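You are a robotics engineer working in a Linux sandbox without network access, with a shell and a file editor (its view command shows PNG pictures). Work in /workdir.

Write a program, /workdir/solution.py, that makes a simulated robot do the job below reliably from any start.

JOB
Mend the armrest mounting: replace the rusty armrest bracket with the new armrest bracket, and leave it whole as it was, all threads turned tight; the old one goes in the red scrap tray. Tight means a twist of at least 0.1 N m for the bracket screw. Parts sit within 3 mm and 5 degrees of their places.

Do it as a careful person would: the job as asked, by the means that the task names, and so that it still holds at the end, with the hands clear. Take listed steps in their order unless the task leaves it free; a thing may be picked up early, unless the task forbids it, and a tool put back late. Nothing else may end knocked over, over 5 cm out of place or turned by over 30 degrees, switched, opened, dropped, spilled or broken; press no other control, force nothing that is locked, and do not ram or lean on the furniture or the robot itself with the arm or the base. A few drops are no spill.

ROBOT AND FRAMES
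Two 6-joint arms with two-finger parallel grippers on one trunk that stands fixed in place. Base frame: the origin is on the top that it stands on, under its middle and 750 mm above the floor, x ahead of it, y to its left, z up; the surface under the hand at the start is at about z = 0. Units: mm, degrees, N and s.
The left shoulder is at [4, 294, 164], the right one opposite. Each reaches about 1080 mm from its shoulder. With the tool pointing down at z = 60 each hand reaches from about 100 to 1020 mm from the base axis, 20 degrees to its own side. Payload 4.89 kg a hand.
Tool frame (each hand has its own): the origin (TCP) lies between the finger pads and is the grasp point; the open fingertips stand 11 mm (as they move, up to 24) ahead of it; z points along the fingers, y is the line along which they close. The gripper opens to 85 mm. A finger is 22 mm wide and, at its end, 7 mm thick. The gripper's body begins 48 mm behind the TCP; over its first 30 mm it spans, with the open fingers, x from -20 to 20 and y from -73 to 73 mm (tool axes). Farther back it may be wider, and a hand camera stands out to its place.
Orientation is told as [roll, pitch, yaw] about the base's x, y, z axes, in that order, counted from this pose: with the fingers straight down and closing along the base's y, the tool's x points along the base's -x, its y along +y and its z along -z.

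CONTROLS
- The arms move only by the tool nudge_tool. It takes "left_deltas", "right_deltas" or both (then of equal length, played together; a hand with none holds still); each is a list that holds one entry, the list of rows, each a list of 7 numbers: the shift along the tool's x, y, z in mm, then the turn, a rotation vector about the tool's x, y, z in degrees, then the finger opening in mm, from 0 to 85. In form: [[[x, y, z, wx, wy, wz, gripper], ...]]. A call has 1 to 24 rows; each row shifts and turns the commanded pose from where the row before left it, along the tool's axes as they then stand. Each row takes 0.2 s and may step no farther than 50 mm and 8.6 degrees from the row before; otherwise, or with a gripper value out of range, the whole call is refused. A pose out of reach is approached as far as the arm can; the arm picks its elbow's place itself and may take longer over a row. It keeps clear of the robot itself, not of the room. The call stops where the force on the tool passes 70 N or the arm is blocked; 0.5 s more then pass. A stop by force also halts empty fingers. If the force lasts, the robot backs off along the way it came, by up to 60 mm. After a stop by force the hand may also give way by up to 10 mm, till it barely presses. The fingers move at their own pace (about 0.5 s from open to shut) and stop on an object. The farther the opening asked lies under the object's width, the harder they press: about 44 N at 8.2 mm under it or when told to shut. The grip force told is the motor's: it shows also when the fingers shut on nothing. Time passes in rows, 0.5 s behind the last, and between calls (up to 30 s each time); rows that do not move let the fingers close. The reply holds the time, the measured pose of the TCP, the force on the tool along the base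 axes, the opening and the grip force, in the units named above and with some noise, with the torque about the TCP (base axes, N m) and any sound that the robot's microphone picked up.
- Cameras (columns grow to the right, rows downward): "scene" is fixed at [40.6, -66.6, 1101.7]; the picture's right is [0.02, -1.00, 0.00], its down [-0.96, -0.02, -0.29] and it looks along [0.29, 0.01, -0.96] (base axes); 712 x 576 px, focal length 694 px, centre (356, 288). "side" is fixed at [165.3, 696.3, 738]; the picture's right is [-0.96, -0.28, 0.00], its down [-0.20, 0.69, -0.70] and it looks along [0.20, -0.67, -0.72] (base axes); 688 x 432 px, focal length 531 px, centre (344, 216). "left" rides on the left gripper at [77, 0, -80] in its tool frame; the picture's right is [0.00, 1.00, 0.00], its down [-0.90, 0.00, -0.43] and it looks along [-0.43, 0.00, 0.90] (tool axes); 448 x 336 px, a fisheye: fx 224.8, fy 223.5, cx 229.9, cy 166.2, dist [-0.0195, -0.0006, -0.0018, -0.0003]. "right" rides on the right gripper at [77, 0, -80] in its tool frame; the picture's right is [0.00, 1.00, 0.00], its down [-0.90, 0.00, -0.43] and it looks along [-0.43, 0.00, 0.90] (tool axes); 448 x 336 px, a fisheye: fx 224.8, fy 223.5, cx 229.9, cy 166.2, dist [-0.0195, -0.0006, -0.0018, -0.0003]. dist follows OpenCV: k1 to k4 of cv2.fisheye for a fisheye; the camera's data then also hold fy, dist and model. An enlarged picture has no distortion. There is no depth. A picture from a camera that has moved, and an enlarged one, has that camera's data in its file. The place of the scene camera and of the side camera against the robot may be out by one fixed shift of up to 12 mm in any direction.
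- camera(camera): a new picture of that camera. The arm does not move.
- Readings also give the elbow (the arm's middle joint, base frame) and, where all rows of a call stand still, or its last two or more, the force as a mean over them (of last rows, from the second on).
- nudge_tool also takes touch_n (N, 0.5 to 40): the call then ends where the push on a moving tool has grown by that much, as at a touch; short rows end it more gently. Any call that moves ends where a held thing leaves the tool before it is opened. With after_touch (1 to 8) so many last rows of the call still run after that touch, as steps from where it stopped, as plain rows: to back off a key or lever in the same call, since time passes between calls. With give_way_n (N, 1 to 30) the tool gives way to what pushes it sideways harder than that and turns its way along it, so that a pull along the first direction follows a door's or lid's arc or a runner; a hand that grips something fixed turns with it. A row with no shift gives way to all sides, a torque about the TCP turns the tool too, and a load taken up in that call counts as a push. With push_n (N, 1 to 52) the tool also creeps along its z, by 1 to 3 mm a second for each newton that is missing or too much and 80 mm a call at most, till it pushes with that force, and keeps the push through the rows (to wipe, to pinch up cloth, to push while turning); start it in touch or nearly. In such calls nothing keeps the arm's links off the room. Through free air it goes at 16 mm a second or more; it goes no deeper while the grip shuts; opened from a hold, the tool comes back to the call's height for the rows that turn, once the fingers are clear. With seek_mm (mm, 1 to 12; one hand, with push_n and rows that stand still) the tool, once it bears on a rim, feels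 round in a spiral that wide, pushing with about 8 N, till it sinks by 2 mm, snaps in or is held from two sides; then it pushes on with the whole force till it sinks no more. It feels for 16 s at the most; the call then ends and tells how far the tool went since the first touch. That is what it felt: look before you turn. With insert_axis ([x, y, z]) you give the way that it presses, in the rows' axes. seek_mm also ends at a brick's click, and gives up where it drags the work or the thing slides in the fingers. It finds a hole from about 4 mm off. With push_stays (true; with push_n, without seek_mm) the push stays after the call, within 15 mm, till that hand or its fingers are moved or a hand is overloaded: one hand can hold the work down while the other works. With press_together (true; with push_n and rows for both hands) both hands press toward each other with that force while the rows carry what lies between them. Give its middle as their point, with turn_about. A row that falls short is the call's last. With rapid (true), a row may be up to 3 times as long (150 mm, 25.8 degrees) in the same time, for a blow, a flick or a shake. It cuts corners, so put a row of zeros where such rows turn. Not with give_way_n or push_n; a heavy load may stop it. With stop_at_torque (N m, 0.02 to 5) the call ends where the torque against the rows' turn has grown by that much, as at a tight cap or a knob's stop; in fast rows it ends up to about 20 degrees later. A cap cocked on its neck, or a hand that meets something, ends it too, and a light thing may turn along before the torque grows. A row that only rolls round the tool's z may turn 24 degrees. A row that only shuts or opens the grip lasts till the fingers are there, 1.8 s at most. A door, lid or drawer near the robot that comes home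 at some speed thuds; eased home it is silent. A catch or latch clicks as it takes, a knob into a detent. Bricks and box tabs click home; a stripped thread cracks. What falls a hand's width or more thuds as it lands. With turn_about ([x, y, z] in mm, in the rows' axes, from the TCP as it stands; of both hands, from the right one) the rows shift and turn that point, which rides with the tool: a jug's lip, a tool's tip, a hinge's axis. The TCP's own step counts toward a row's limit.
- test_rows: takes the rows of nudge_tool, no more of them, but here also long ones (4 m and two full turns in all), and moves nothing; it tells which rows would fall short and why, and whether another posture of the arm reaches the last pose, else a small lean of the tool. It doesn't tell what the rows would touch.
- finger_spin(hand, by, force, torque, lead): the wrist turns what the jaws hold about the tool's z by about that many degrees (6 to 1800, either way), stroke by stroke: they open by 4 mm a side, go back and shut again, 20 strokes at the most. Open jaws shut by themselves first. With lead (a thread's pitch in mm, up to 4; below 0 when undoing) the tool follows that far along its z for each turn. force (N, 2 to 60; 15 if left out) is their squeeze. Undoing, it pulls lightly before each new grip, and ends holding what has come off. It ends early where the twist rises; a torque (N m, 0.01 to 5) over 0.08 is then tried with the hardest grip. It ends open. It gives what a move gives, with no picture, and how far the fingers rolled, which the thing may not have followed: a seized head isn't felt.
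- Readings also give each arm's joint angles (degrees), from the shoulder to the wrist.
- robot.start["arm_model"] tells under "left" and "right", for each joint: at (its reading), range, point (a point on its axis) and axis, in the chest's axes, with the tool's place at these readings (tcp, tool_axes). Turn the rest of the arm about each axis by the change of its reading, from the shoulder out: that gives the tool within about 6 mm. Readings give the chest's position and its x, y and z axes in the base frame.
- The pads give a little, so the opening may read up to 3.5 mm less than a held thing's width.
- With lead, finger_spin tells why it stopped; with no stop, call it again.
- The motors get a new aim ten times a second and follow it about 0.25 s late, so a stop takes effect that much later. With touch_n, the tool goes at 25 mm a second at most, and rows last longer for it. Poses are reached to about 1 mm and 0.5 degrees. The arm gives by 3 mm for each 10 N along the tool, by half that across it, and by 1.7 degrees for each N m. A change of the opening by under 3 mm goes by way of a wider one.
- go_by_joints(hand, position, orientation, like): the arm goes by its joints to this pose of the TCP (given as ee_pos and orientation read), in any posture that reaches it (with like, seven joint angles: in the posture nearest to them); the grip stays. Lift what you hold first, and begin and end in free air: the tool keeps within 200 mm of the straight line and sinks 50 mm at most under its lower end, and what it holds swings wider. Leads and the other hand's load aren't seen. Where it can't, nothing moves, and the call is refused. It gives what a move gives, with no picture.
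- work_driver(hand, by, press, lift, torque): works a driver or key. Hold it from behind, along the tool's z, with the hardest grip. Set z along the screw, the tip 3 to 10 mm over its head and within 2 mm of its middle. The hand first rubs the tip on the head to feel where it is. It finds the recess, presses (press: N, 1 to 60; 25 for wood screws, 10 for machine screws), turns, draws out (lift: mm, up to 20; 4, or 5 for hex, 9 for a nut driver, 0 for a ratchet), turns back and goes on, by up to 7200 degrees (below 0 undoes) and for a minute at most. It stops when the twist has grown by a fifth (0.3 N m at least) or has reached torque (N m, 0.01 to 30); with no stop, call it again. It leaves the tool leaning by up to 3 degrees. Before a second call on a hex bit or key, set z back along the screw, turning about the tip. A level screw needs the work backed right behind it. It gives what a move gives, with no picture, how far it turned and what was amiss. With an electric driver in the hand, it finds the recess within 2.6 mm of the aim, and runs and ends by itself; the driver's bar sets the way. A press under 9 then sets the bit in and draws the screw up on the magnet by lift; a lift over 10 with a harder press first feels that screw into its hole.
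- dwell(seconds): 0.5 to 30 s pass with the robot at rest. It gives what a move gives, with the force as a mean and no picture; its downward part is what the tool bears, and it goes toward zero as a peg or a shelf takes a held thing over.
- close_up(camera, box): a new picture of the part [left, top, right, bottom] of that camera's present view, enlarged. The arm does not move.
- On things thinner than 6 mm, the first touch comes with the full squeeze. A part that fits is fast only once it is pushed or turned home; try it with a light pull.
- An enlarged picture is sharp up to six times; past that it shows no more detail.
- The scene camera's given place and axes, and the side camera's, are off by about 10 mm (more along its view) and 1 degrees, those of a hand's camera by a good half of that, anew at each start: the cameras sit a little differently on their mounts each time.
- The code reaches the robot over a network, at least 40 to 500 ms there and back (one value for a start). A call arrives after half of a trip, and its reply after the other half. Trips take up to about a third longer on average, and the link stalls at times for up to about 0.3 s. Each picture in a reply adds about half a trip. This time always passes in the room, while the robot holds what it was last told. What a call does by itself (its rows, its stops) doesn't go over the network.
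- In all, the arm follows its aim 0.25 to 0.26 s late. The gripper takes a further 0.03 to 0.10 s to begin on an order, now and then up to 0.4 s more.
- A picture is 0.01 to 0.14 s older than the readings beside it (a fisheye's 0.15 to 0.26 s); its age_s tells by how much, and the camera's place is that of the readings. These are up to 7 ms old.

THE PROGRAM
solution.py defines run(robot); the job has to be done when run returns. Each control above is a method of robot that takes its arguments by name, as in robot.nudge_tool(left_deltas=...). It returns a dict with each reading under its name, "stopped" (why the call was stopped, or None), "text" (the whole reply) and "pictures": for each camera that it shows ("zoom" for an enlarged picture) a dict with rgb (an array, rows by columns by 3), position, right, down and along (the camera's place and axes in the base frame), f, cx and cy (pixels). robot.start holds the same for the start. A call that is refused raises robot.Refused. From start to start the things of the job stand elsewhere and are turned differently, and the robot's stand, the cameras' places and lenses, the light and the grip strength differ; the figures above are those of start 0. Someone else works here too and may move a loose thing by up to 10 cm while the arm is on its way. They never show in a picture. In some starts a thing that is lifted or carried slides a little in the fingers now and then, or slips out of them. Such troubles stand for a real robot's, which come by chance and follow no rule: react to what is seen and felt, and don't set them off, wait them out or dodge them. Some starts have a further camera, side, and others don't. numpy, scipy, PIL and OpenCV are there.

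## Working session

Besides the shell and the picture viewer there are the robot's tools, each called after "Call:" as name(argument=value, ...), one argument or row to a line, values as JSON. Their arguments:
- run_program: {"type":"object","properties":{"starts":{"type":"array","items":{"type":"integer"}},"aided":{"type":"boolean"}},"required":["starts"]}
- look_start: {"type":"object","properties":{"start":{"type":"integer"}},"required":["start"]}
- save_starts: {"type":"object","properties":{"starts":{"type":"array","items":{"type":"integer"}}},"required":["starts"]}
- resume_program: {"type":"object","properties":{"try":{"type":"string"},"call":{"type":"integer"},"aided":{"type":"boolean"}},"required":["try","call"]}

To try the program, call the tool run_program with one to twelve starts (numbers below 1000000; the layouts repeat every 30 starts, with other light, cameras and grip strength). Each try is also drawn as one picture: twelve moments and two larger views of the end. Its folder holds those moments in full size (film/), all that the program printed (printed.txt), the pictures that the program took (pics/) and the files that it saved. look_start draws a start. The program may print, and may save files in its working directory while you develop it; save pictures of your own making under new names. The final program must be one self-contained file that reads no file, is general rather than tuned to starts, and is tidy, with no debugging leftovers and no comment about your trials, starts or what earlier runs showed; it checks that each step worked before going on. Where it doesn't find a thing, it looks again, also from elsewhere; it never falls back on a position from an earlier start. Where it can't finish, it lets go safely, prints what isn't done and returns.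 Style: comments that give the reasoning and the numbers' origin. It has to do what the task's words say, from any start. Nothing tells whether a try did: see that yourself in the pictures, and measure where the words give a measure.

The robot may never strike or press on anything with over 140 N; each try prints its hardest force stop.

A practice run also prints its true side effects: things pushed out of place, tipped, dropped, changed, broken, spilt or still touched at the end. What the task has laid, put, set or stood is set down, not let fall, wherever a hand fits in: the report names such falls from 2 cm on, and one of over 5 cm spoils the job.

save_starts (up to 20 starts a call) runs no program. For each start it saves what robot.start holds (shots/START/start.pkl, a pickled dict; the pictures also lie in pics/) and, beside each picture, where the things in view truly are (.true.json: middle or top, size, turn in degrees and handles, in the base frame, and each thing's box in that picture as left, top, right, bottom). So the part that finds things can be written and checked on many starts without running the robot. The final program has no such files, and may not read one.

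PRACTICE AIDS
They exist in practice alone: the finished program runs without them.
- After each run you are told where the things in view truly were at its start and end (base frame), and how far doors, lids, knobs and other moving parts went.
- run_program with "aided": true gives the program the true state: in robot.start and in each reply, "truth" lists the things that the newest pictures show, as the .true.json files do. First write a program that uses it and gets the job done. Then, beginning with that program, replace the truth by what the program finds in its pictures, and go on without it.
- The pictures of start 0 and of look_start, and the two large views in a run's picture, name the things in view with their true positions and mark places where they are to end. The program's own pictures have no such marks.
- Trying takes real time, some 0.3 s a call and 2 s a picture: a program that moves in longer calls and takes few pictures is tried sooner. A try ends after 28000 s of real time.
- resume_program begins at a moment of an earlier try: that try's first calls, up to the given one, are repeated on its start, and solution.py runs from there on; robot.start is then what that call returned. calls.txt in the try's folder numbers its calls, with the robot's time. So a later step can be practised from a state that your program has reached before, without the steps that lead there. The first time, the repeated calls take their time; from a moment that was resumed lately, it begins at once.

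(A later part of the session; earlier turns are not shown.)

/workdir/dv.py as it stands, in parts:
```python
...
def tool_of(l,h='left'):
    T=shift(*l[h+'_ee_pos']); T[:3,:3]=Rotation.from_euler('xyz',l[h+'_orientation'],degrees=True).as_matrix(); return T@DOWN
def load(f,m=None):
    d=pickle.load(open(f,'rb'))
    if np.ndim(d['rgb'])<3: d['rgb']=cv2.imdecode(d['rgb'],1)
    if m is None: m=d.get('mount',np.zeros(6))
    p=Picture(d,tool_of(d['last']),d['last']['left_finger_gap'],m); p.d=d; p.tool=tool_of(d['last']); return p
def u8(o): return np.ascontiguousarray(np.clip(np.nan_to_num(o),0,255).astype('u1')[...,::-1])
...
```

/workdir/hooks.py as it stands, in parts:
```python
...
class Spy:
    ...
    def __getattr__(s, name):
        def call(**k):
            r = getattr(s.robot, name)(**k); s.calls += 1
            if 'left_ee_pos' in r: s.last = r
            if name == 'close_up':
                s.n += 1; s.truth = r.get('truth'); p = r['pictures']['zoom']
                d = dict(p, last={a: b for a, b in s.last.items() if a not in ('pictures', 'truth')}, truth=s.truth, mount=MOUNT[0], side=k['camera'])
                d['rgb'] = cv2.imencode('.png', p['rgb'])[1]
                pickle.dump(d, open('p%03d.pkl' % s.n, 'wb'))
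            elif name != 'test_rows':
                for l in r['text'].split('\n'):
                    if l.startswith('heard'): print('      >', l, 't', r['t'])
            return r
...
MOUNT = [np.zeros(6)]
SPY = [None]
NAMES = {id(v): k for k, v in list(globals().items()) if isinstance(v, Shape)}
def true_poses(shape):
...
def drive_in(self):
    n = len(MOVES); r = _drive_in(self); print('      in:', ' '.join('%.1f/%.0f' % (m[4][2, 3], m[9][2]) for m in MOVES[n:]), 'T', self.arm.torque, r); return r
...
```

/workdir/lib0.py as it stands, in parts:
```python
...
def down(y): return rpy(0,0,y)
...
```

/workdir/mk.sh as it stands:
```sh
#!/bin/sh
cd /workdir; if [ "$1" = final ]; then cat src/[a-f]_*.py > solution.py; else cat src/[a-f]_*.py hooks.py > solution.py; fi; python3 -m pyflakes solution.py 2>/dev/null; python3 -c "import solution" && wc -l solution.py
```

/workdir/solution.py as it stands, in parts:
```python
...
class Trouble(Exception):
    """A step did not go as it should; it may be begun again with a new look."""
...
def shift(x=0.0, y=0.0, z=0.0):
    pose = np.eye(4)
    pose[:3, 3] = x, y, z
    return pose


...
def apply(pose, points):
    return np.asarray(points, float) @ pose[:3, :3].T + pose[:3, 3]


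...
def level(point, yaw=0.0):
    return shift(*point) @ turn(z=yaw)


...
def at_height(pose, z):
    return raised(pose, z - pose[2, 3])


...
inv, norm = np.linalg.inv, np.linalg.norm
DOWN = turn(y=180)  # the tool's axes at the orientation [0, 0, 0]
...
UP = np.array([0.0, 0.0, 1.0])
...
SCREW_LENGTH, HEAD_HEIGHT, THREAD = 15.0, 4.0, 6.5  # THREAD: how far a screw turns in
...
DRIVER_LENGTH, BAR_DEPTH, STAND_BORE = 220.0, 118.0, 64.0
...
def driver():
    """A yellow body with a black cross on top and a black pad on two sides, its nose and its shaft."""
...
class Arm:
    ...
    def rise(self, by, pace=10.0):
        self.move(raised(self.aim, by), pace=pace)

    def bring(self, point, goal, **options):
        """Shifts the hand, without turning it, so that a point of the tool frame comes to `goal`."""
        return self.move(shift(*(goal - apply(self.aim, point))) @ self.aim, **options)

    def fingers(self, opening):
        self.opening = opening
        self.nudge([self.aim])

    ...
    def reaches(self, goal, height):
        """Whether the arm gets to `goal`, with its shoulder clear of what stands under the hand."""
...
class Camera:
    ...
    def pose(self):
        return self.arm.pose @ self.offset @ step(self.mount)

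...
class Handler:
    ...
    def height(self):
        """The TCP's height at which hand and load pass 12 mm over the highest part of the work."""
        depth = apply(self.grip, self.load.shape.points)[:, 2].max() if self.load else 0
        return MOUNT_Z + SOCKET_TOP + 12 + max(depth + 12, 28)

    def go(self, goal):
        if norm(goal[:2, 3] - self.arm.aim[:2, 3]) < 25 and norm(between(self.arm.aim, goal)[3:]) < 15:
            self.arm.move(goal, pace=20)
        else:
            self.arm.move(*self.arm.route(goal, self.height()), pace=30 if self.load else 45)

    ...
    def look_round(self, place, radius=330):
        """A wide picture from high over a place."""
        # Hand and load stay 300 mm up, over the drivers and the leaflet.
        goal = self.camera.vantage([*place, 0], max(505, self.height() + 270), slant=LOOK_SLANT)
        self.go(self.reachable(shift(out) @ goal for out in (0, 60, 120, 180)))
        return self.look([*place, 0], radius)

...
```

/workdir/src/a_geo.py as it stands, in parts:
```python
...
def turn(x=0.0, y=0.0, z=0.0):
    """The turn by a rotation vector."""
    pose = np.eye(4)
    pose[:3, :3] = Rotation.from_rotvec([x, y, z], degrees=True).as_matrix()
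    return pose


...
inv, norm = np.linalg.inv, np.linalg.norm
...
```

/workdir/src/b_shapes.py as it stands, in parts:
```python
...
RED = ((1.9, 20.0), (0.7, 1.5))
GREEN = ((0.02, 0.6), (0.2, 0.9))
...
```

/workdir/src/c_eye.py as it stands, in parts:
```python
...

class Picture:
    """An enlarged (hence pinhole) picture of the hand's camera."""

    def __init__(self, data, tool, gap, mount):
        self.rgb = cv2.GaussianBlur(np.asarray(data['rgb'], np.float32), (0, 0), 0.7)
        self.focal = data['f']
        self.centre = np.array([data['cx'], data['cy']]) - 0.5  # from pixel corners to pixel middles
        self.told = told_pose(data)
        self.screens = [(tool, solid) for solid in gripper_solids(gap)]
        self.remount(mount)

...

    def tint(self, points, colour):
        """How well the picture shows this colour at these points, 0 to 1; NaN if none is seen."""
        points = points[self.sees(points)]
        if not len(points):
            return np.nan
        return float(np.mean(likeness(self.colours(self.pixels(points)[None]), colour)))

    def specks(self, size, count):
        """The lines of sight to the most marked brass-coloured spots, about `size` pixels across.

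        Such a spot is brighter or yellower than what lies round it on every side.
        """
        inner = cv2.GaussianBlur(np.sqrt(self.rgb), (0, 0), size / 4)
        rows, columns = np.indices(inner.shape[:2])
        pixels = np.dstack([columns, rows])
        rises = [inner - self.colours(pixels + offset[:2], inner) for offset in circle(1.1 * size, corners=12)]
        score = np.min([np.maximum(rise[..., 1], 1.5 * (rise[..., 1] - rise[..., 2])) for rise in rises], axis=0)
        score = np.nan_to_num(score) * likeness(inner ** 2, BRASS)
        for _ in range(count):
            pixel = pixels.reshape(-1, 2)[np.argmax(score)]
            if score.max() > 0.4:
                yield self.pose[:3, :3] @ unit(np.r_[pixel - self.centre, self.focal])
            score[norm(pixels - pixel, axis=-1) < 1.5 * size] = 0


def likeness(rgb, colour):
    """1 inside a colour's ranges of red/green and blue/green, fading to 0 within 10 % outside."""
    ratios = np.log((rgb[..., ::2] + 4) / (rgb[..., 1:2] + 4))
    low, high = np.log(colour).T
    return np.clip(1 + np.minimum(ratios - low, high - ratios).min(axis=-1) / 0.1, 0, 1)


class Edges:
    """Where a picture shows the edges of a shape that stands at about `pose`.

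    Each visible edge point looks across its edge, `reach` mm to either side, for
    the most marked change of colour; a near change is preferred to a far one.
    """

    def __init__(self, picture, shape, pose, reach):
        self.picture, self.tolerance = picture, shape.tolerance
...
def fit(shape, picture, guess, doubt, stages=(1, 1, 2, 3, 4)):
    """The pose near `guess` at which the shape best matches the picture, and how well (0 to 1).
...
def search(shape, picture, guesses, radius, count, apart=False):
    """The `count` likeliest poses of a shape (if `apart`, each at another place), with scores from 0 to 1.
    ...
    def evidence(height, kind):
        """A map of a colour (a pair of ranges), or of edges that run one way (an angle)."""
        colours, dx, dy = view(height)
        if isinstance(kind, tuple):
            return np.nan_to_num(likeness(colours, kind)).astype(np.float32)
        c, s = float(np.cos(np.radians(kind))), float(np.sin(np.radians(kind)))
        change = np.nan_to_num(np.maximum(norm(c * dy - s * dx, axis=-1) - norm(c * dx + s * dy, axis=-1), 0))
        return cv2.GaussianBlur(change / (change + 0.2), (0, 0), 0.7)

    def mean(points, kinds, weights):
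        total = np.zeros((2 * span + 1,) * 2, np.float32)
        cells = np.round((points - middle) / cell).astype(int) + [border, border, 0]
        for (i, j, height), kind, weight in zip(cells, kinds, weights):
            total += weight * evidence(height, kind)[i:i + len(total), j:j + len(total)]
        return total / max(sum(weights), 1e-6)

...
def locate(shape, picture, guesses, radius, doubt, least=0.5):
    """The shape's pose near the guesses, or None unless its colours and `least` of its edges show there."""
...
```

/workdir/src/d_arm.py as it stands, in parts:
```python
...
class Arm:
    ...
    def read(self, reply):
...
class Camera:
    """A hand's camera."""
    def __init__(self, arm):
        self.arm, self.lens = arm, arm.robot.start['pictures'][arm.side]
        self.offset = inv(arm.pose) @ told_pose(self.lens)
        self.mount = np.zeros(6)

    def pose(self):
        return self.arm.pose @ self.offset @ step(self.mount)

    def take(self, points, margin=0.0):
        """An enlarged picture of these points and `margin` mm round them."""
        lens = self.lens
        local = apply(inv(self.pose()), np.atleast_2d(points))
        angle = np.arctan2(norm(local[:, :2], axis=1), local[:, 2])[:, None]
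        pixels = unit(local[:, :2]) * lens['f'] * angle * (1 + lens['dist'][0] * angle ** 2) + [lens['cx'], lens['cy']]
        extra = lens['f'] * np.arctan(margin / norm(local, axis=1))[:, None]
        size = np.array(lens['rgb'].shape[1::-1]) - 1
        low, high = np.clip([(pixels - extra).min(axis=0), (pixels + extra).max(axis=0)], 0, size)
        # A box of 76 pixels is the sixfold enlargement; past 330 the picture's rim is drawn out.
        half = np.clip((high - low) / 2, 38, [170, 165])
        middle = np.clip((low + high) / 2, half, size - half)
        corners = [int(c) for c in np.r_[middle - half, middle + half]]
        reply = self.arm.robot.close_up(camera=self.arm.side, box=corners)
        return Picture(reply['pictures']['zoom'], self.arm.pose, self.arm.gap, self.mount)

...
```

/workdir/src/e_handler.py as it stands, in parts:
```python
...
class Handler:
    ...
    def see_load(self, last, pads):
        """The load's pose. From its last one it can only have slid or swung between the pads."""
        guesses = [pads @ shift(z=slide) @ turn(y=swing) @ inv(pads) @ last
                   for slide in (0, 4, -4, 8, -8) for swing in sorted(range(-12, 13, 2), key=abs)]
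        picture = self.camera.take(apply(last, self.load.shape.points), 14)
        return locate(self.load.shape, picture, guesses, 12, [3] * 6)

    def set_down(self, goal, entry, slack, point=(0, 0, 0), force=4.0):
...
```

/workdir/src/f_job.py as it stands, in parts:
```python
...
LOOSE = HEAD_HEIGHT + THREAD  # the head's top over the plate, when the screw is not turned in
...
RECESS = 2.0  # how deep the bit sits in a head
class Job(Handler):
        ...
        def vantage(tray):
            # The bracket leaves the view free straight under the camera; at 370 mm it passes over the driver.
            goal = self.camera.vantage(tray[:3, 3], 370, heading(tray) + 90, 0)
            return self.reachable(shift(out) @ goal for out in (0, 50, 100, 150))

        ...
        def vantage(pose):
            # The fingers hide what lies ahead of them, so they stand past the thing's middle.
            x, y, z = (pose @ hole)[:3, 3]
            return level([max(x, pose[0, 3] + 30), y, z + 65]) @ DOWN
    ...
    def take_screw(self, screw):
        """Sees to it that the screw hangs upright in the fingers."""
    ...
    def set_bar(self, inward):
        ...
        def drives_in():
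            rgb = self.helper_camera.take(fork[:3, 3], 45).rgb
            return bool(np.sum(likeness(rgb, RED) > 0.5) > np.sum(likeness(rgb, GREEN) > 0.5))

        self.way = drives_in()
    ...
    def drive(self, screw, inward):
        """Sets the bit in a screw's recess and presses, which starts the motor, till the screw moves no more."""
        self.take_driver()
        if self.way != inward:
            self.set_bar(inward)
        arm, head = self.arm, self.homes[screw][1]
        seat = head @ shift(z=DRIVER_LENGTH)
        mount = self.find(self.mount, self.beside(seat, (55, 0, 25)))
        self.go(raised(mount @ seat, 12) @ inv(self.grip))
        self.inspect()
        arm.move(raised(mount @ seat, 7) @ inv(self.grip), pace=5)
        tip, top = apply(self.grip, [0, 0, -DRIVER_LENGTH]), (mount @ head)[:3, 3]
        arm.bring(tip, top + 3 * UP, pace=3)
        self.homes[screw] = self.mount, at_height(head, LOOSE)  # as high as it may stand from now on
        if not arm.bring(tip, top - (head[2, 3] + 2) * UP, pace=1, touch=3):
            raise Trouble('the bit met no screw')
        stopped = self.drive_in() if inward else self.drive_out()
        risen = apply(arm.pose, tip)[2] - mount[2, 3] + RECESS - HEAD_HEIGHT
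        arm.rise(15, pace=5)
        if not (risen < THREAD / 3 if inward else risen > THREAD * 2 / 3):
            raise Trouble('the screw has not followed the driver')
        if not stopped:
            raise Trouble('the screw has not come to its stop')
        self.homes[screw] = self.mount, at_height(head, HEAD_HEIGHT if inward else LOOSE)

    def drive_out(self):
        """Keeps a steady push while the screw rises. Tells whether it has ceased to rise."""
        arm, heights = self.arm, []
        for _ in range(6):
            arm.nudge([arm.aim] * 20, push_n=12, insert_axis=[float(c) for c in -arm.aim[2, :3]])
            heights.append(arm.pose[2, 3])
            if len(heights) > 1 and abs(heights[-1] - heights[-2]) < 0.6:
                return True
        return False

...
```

View /workdir/v/a.png

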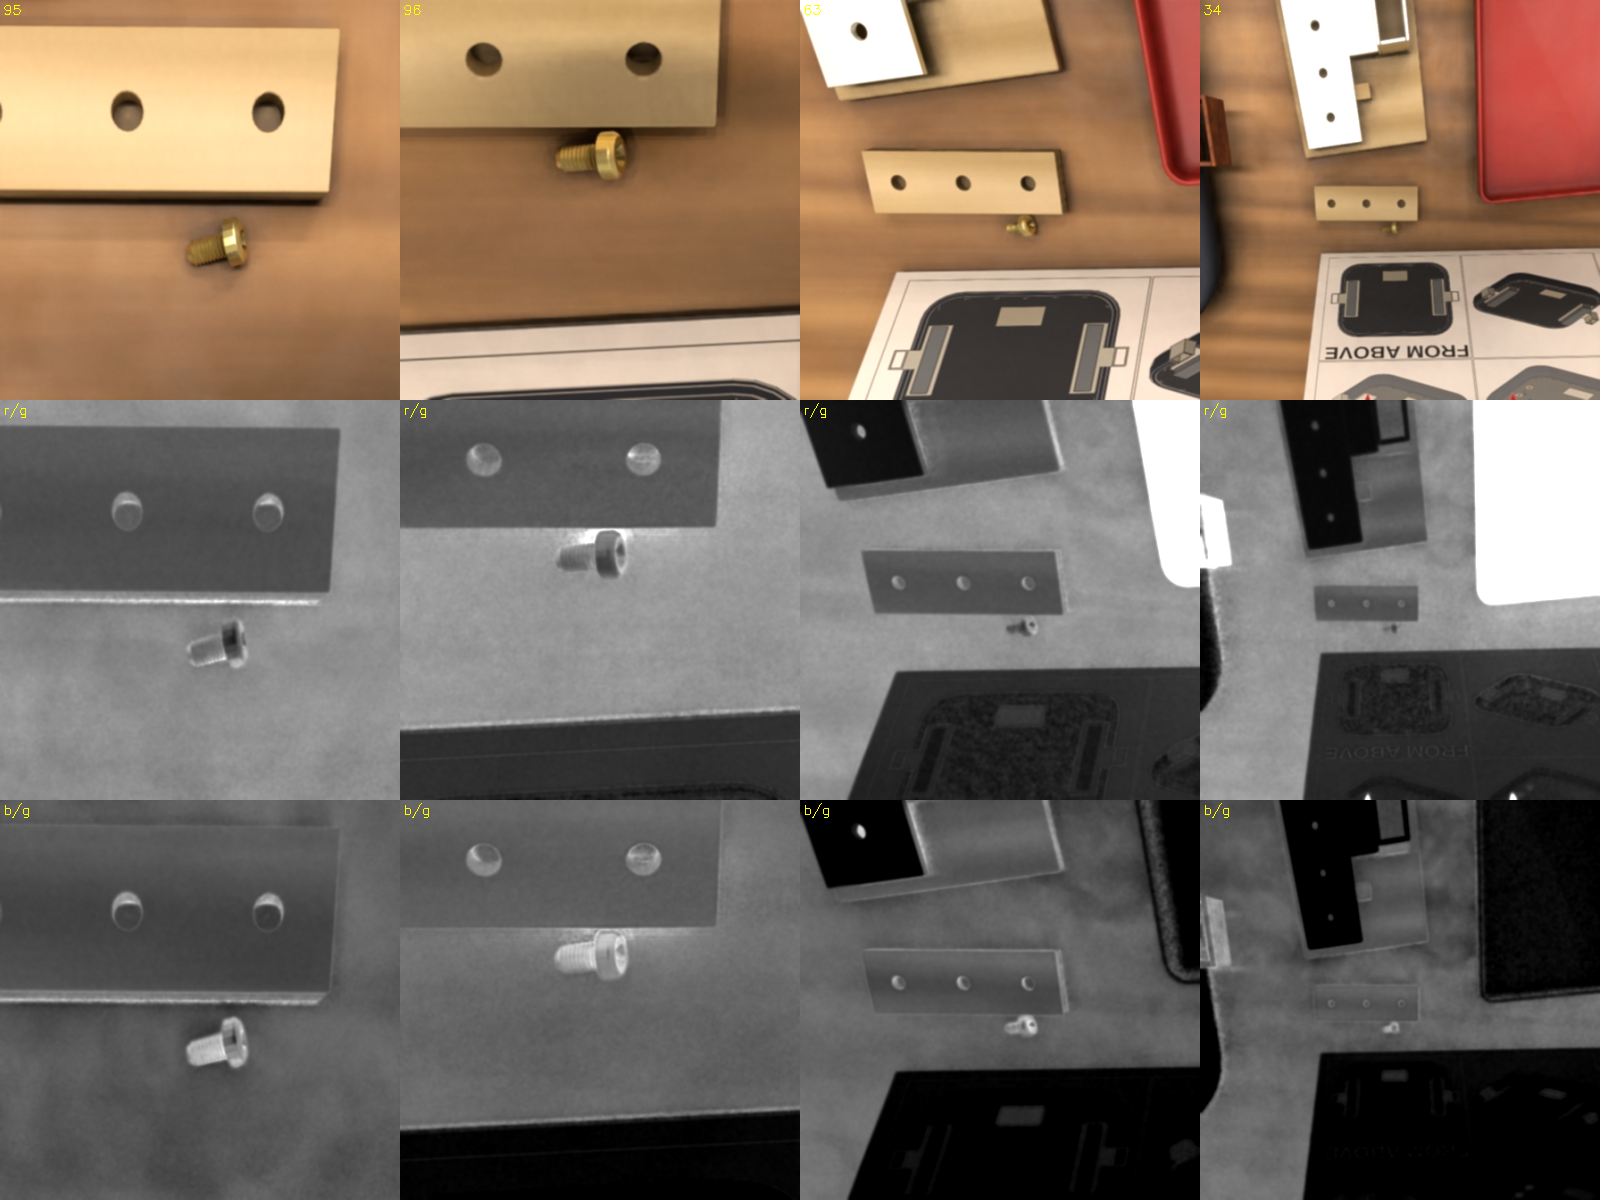

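```bash
cd /workdir; cp -r src /tmp/src_040; python3 - <<'E'
def sub(f,a,b):
    s=open(f).read(); assert s.count(a)==1,(f,a); open(f,'w').write(s.replace(a,b))
c='src/c_eye.py'
sub(c,'''    def __init__(self, data, tool, gap, mount):
''','''    def __init__(self, data, tool, gap, mount, cast):
''')
sub(c,'''        self.focal = data['f']
''','''        self.focal, self.cast = data['f'], cast
''')
sub(c,'''class Picture:
''','''def hue(rgb):
    """The logarithms of red/green and of blue/green; the 4 keeps the grain of dark pixels down."""
    return np.log((rgb[..., ::2] + 4) / (rgb[..., 1:2] + 4))


class Picture:
''')
s=open(c).read(); a=s.index('def likeness(rgb'); b=s.index('class Edges'); open(c,'w').write(s[:a]+s[b:])
sub(c,'''    def tint(self, points, colour):
''','''    def likeness(self, rgb, colour):
        """1 inside a colour's ranges, fading to 0 within 10 % outside. What is overexposed may be of any colour."""
        ratios, (low, high) = hue(rgb) - self.cast, np.log(colour).T
        return np.clip(1 + np.minimum(ratios - low, high - ratios).min(axis=-1) / 0.1, 0.7 * (rgb[..., 1] > 245), 1)

    def tint(self, points, colour):
''')
sub(c,'np.mean(likeness(self','np.mean(self.likeness(self')
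sub(c,'* likeness(inner','* self.likeness(inner')
sub(c,'np.nan_to_num(likeness(colours','np.nan_to_num(picture.likeness(colours')
d='src/d_arm.py'
sub(d,'''        self.mount = np.zeros(6)
''','''        self.mount = np.zeros(6)
        # The darker pixels of the picture's lower third are the gripper. In neutral light its red/green is 1.04
        # and its blue/green 0.95, and brighter things take on four fifths of the cast that it shows.
        lower = self.lens['rgb'][-110:-15, 60:-60].reshape(-1, 3).astype(float)
        gripper = lower[np.argsort(lower.sum(axis=1))][len(lower) // 10:len(lower) * 4 // 9]
        self.cast = 0.8 * (hue(gripper.mean(axis=0)) - np.log([1.04, 0.95]))
''')
sub(d,'self.arm.gap, self.mount)','self.arm.gap, self.mount, self.cast)')
sub('src/f_job.py','''            rgb = self.helper_camera.take(fork[:3, 3], 45).rgb
            return bool(np.sum(likeness(rgb, RED) > 0.5) > np.sum(likeness(rgb, GREEN) > 0.5))
''','''            picture = self.helper_camera.take(fork[:3, 3], 45)
            red, green = (np.sum(picture.likeness(picture.rgb, colour) > 0.75) for colour in (RED, GREEN))
            return bool(red > green)
''')
sub('src/e_handler.py','''        return locate(self.load.shape, picture, guesses, 12, [3] * 6)
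''','''        pose = locate(self.load.shape, picture, guesses, 12, [3] * 6)
        if pose is None:
            return None
        # Seen along its length, one edge may have taken the next for its own: finer fits from nearby swings undo that.
        return max((fit(self.load.shape, picture, pads @ turn(y=swing) @ inv(pads) @ pose, [3] * 6, (2, 3, 4, 4))
                    for swing in (0, -1.5, 1.5, -3, 3)), key=lambda result: result[1])[0]
''')
sub('dv.py',"d['last']['left_finger_gap'],m)","d['last']['left_finger_gap'],m,d['cast'] if 'cast' in d else cast_of(f))")
sub('dv.py',"def load(f,m=None):",'''import re,types
@cache
def _cast(s):
    g=glob.glob(f'/workdir/shots/{s}/start.pkl')
    if not g: return np.zeros(2)
    st=pickle.load(open(g[0],'rb')); return Camera(types.SimpleNamespace(robot=types.SimpleNamespace(start=st),side='left',pose=tool_of(st))).cast
def cast_of(f): return _cast(int(re.search(r'start(\\d+)',f).group(1)))
def load(f,m=None):''')
sub('hooks.py',"mount=MOUNT[0],","mount=MOUNT[0], cast=CAST[k['camera']],")
sub('hooks.py',"SPY = [None]\n","""SPY = [None]; CAST = {}
_cinit = Camera.__init__
def cinit(self, arm): _cinit(self, arm); CAST[arm.side] = self.cast
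Camera.__init__ = cinit
""")
E
./mk.sh; ls -d runs/03[5-9]* runs/040*; for r in runs/03[6-9]*; do echo $r; grep -E 'SCREW OK.*tilt (7|8|9)' $r/dev.txt | ./f.sh 110| head -8; done; cat runs/040_start34/pics/*zoom.true.json 2>/dev/null | head -c 0; python3 - <<'E'
from dv import *
p=load('runs/040_start34/p095.pkl'); print([t for t in p.d['truth'] if 'screw'==t['name'][-5:]])
print({s:_cast(s).round(2).tolist() for s in (15,37,109,125,136)} if 0 else '')
E
```

```text
1496 solution.py
runs/035_start15
runs/036_start0
runs/037_start15
runs/038_start15
runs/039_start15
runs/040_start30
runs/040_start31
runs/040_start32
runs/040_start33
runs/040_start34
runs/040_start35
runs/040_start36
runs/040_start37
runs/036_start0
runs/037_start15
runs/038_start15
runs/039_start15
 p004 SCREW OK [263.6 -61.6 77.9] -139.6 [0.67, 0.74] [1.0] err [0.1 -0.3 2.1] tilt 75/76
 p005 SCREW OK [263.9 -61.2 77.1] -139.9 [0.51, 0.86] [1.0] err [0.3 0.2 1.1] tilt 75/74
 p006 SCREW OK [264.3 -61. 74.9] -137.7 [0.44, 0.76] [1.0] err [1. 0.1 -1.2] tilt 75/74
 p008 SCREW OK [238.6 3.4 100.9] 145.8 [0.69, 0.87] [1.0] err [1.1 -0.2 0.5] tilt 7/5
[{'name': 'bracket screw', 'centre': [489.0, 213.0, 4.0], 'size': [11.0, 11.0, 15.0], 'yaw': -152.0, 'tilt': 74, 'foot_top_z': [-5.0, 14.0]}]
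grep: runs/036_start0/dev.txt: No such file or directory
```

Call:
save_starts(
  starts=[30,31,32,33,34,35,36],
)

```text
shots/30: start.pkl, pics/000_scene.true.json, pics/000_right.true.json, pics/000_left.true.json, pics/000_side.true.json
shots/31: start.pkl, pics/000_scene.true.json, pics/000_right.true.json, pics/000_left.true.json, pics/000_side.true.json
shots/32: start.pkl, pics/000_scene.true.json, pics/000_right.true.json, pics/000_left.true.json, pics/000_side.true.json
shots/33: start.pkl, pics/000_scene.true.json, pics/000_right.true.json, pics/000_left.true.json, pics/000_side.true.json
shots/34: start.pkl, pics/000_scene.true.json, pics/000_right.true.json, pics/000_left.true.json, pics/000_side.true.json
shots/35: start.pkl, pics/000_scene.true.json, pics/000_right.true.json, pics/000_left.true.json, pics/000_side.true.json
shots/36: start.pkl, pics/000_scene.true.json, pics/000_right.true.json, pics/000_left.true.json, pics/000_side.true.json
```

```bash
cd /workdir; python3 - <<'E'
f='src/f_job.py'; s=open(f).read()
a=s.index("        tip, top = apply(self.grip, [0, 0, -DRIVER_LENGTH])"); b=s.index("    def drive_out(self)")
s=s[:a]+'''        # The driver's swing between the pads is what the camera tells least well, so a miss is made up along x.
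        for aside in (0, -3, 3):
            if self.run_screw(screw, shift(aside) @ mount, inward):
                return
        raise Trouble('the screw has not followed the driver')

    def run_screw(self, screw, mount, inward):
        """One go with the driver. Tells whether the screw has ended where it should."""
        arm, head = self.arm, self.homes[screw][1]
        tip, top = apply(self.grip, [0, 0, -DRIVER_LENGTH]), (mount @ head)[:3, 3]

        def standing():
            """How far the screw stands out of its thread, if the bit is in its recess."""
            return apply(arm.pose, tip)[2] + RECESS - mount[2, 3] - HEAD_HEIGHT

        arm.bring(tip, top + 3 * UP, pace=3)
        self.homes[screw] = self.mount, at_height(head, LOOSE)  # as high as it may stand from now on
        if not arm.bring(tip, top - (head[2, 3] + 2) * UP, pace=1, touch=3):
            raise Trouble('the bit met no screw')
        before = standing()
        stopped = self.drive_in() if inward else self.drive_out()
        after = standing()
        arm.rise(15, pace=5)
        # A bit that rides on the head's rim also stands high, but it does not rise.
        if after > THREAD / 3 if inward else after < (THREAD / 2 if after > before + 2.5 else THREAD - 1):
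            return False
        if not stopped:
            raise Trouble('the screw has not come to its stop')
        self.homes[screw] = self.mount, at_height(head, HEAD_HEIGHT if inward else LOOSE)
        return True

'''+s[b:]
s=s.replace('''        if after > THREAD / 3 if inward else after < (THREAD / 2 if after > before + 2.5 else THREAD - 1):
            return False
''','''        out = after > (THREAD / 2 if after > before + 2.5 else THREAD - 1)
        if not (after < THREAD / 3 if inward else out):
            return False
''')
open(f,'w').write(s)
E
cat >> hooks.py <<'E'
_run_screw = Job.run_screw
def run_screw(self, screw, mount, inward):
    r = _run_screw(self, screw, mount, inward)
    if not r: print('MISS of the bit')
    return r
Job.run_screw = run_screw
E
cat > x7.py <<'E'

# data: drop the three screws and photograph them
def screws_true(): return [t for t in SPY[0].truth or [] if t['name'] == 'bracket screw']
def drop(self, k):
    rng = np.random.default_rng(int(abs(SPY[0].start['left_ee_pos'][0] * 10)) + k)
    arm = self.arm; s = self.screws[k]; self.take_screw(s); m = self.mount.pose[:3, 3]
    spots = [(m[0] + rng.uniform(-70, 90), m[1] + rng.uniform(-40, 25)), (m[0] + rng.uniform(30, 90), m[1] + rng.uniform(60, 160)), (m[0] + rng.uniform(50, 95), m[1] + rng.uniform(150, 220))]
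    x, y = spots[2 - k]
    self.go(level([x, y, 135], rng.uniform(-60, 60)) @ turn(y=rng.choice([0, 8, 15, 25, -15])) @ DOWN); arm.fingers(19); self.load = None; arm.rise(60, pace=30)
    arm.opening = 60; print('  dropped', k, round(x), round(y))
    self.look_round([x, y], 180); print('  wide p%03d' % SPY[0].n, [(t['centre'], t['tilt']) for t in screws_true()])
    T = [t for t in screws_true() if all(norm(np.array(t['centre'][:2]) - (b.pose @ h)[:2, 3]) > 5 for b, h in self.homes.values()) and t['centre'] not in SEEN]
    if not T: print('  not in view'); return
    t = min(T, key=lambda t: norm(np.array(t['centre'][:2]) - [x, y])); SEEN.append(t['centre']); c = np.array(t['centre'], float) + rng.normal(0, 2, 3)
    self.camera.take(c, 14); print('  zoom p%03d' % SPY[0].n, t['centre'], t['tilt'])
    for d, yaw, slant in ((230, -70, 26), (230, 70, 26), (220, 0, 26), (220, 0, 8)):
        goal = self.camera.vantage(c, d, yaw, slant)
        if self.arm.reaches(goal, self.height()): self.go(goal); self.camera.take(c, 14)
SEEN = []
_steps = Job.steps
def steps(self):
    yield from list(_steps(self))[:6]
    for k in range(3): yield 'drop', self.drop, k
Job.steps, Job.drop = steps, drop
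E
./mk.sh; cat x7.py >> solution.py
```

```text
1520 solution.py
```

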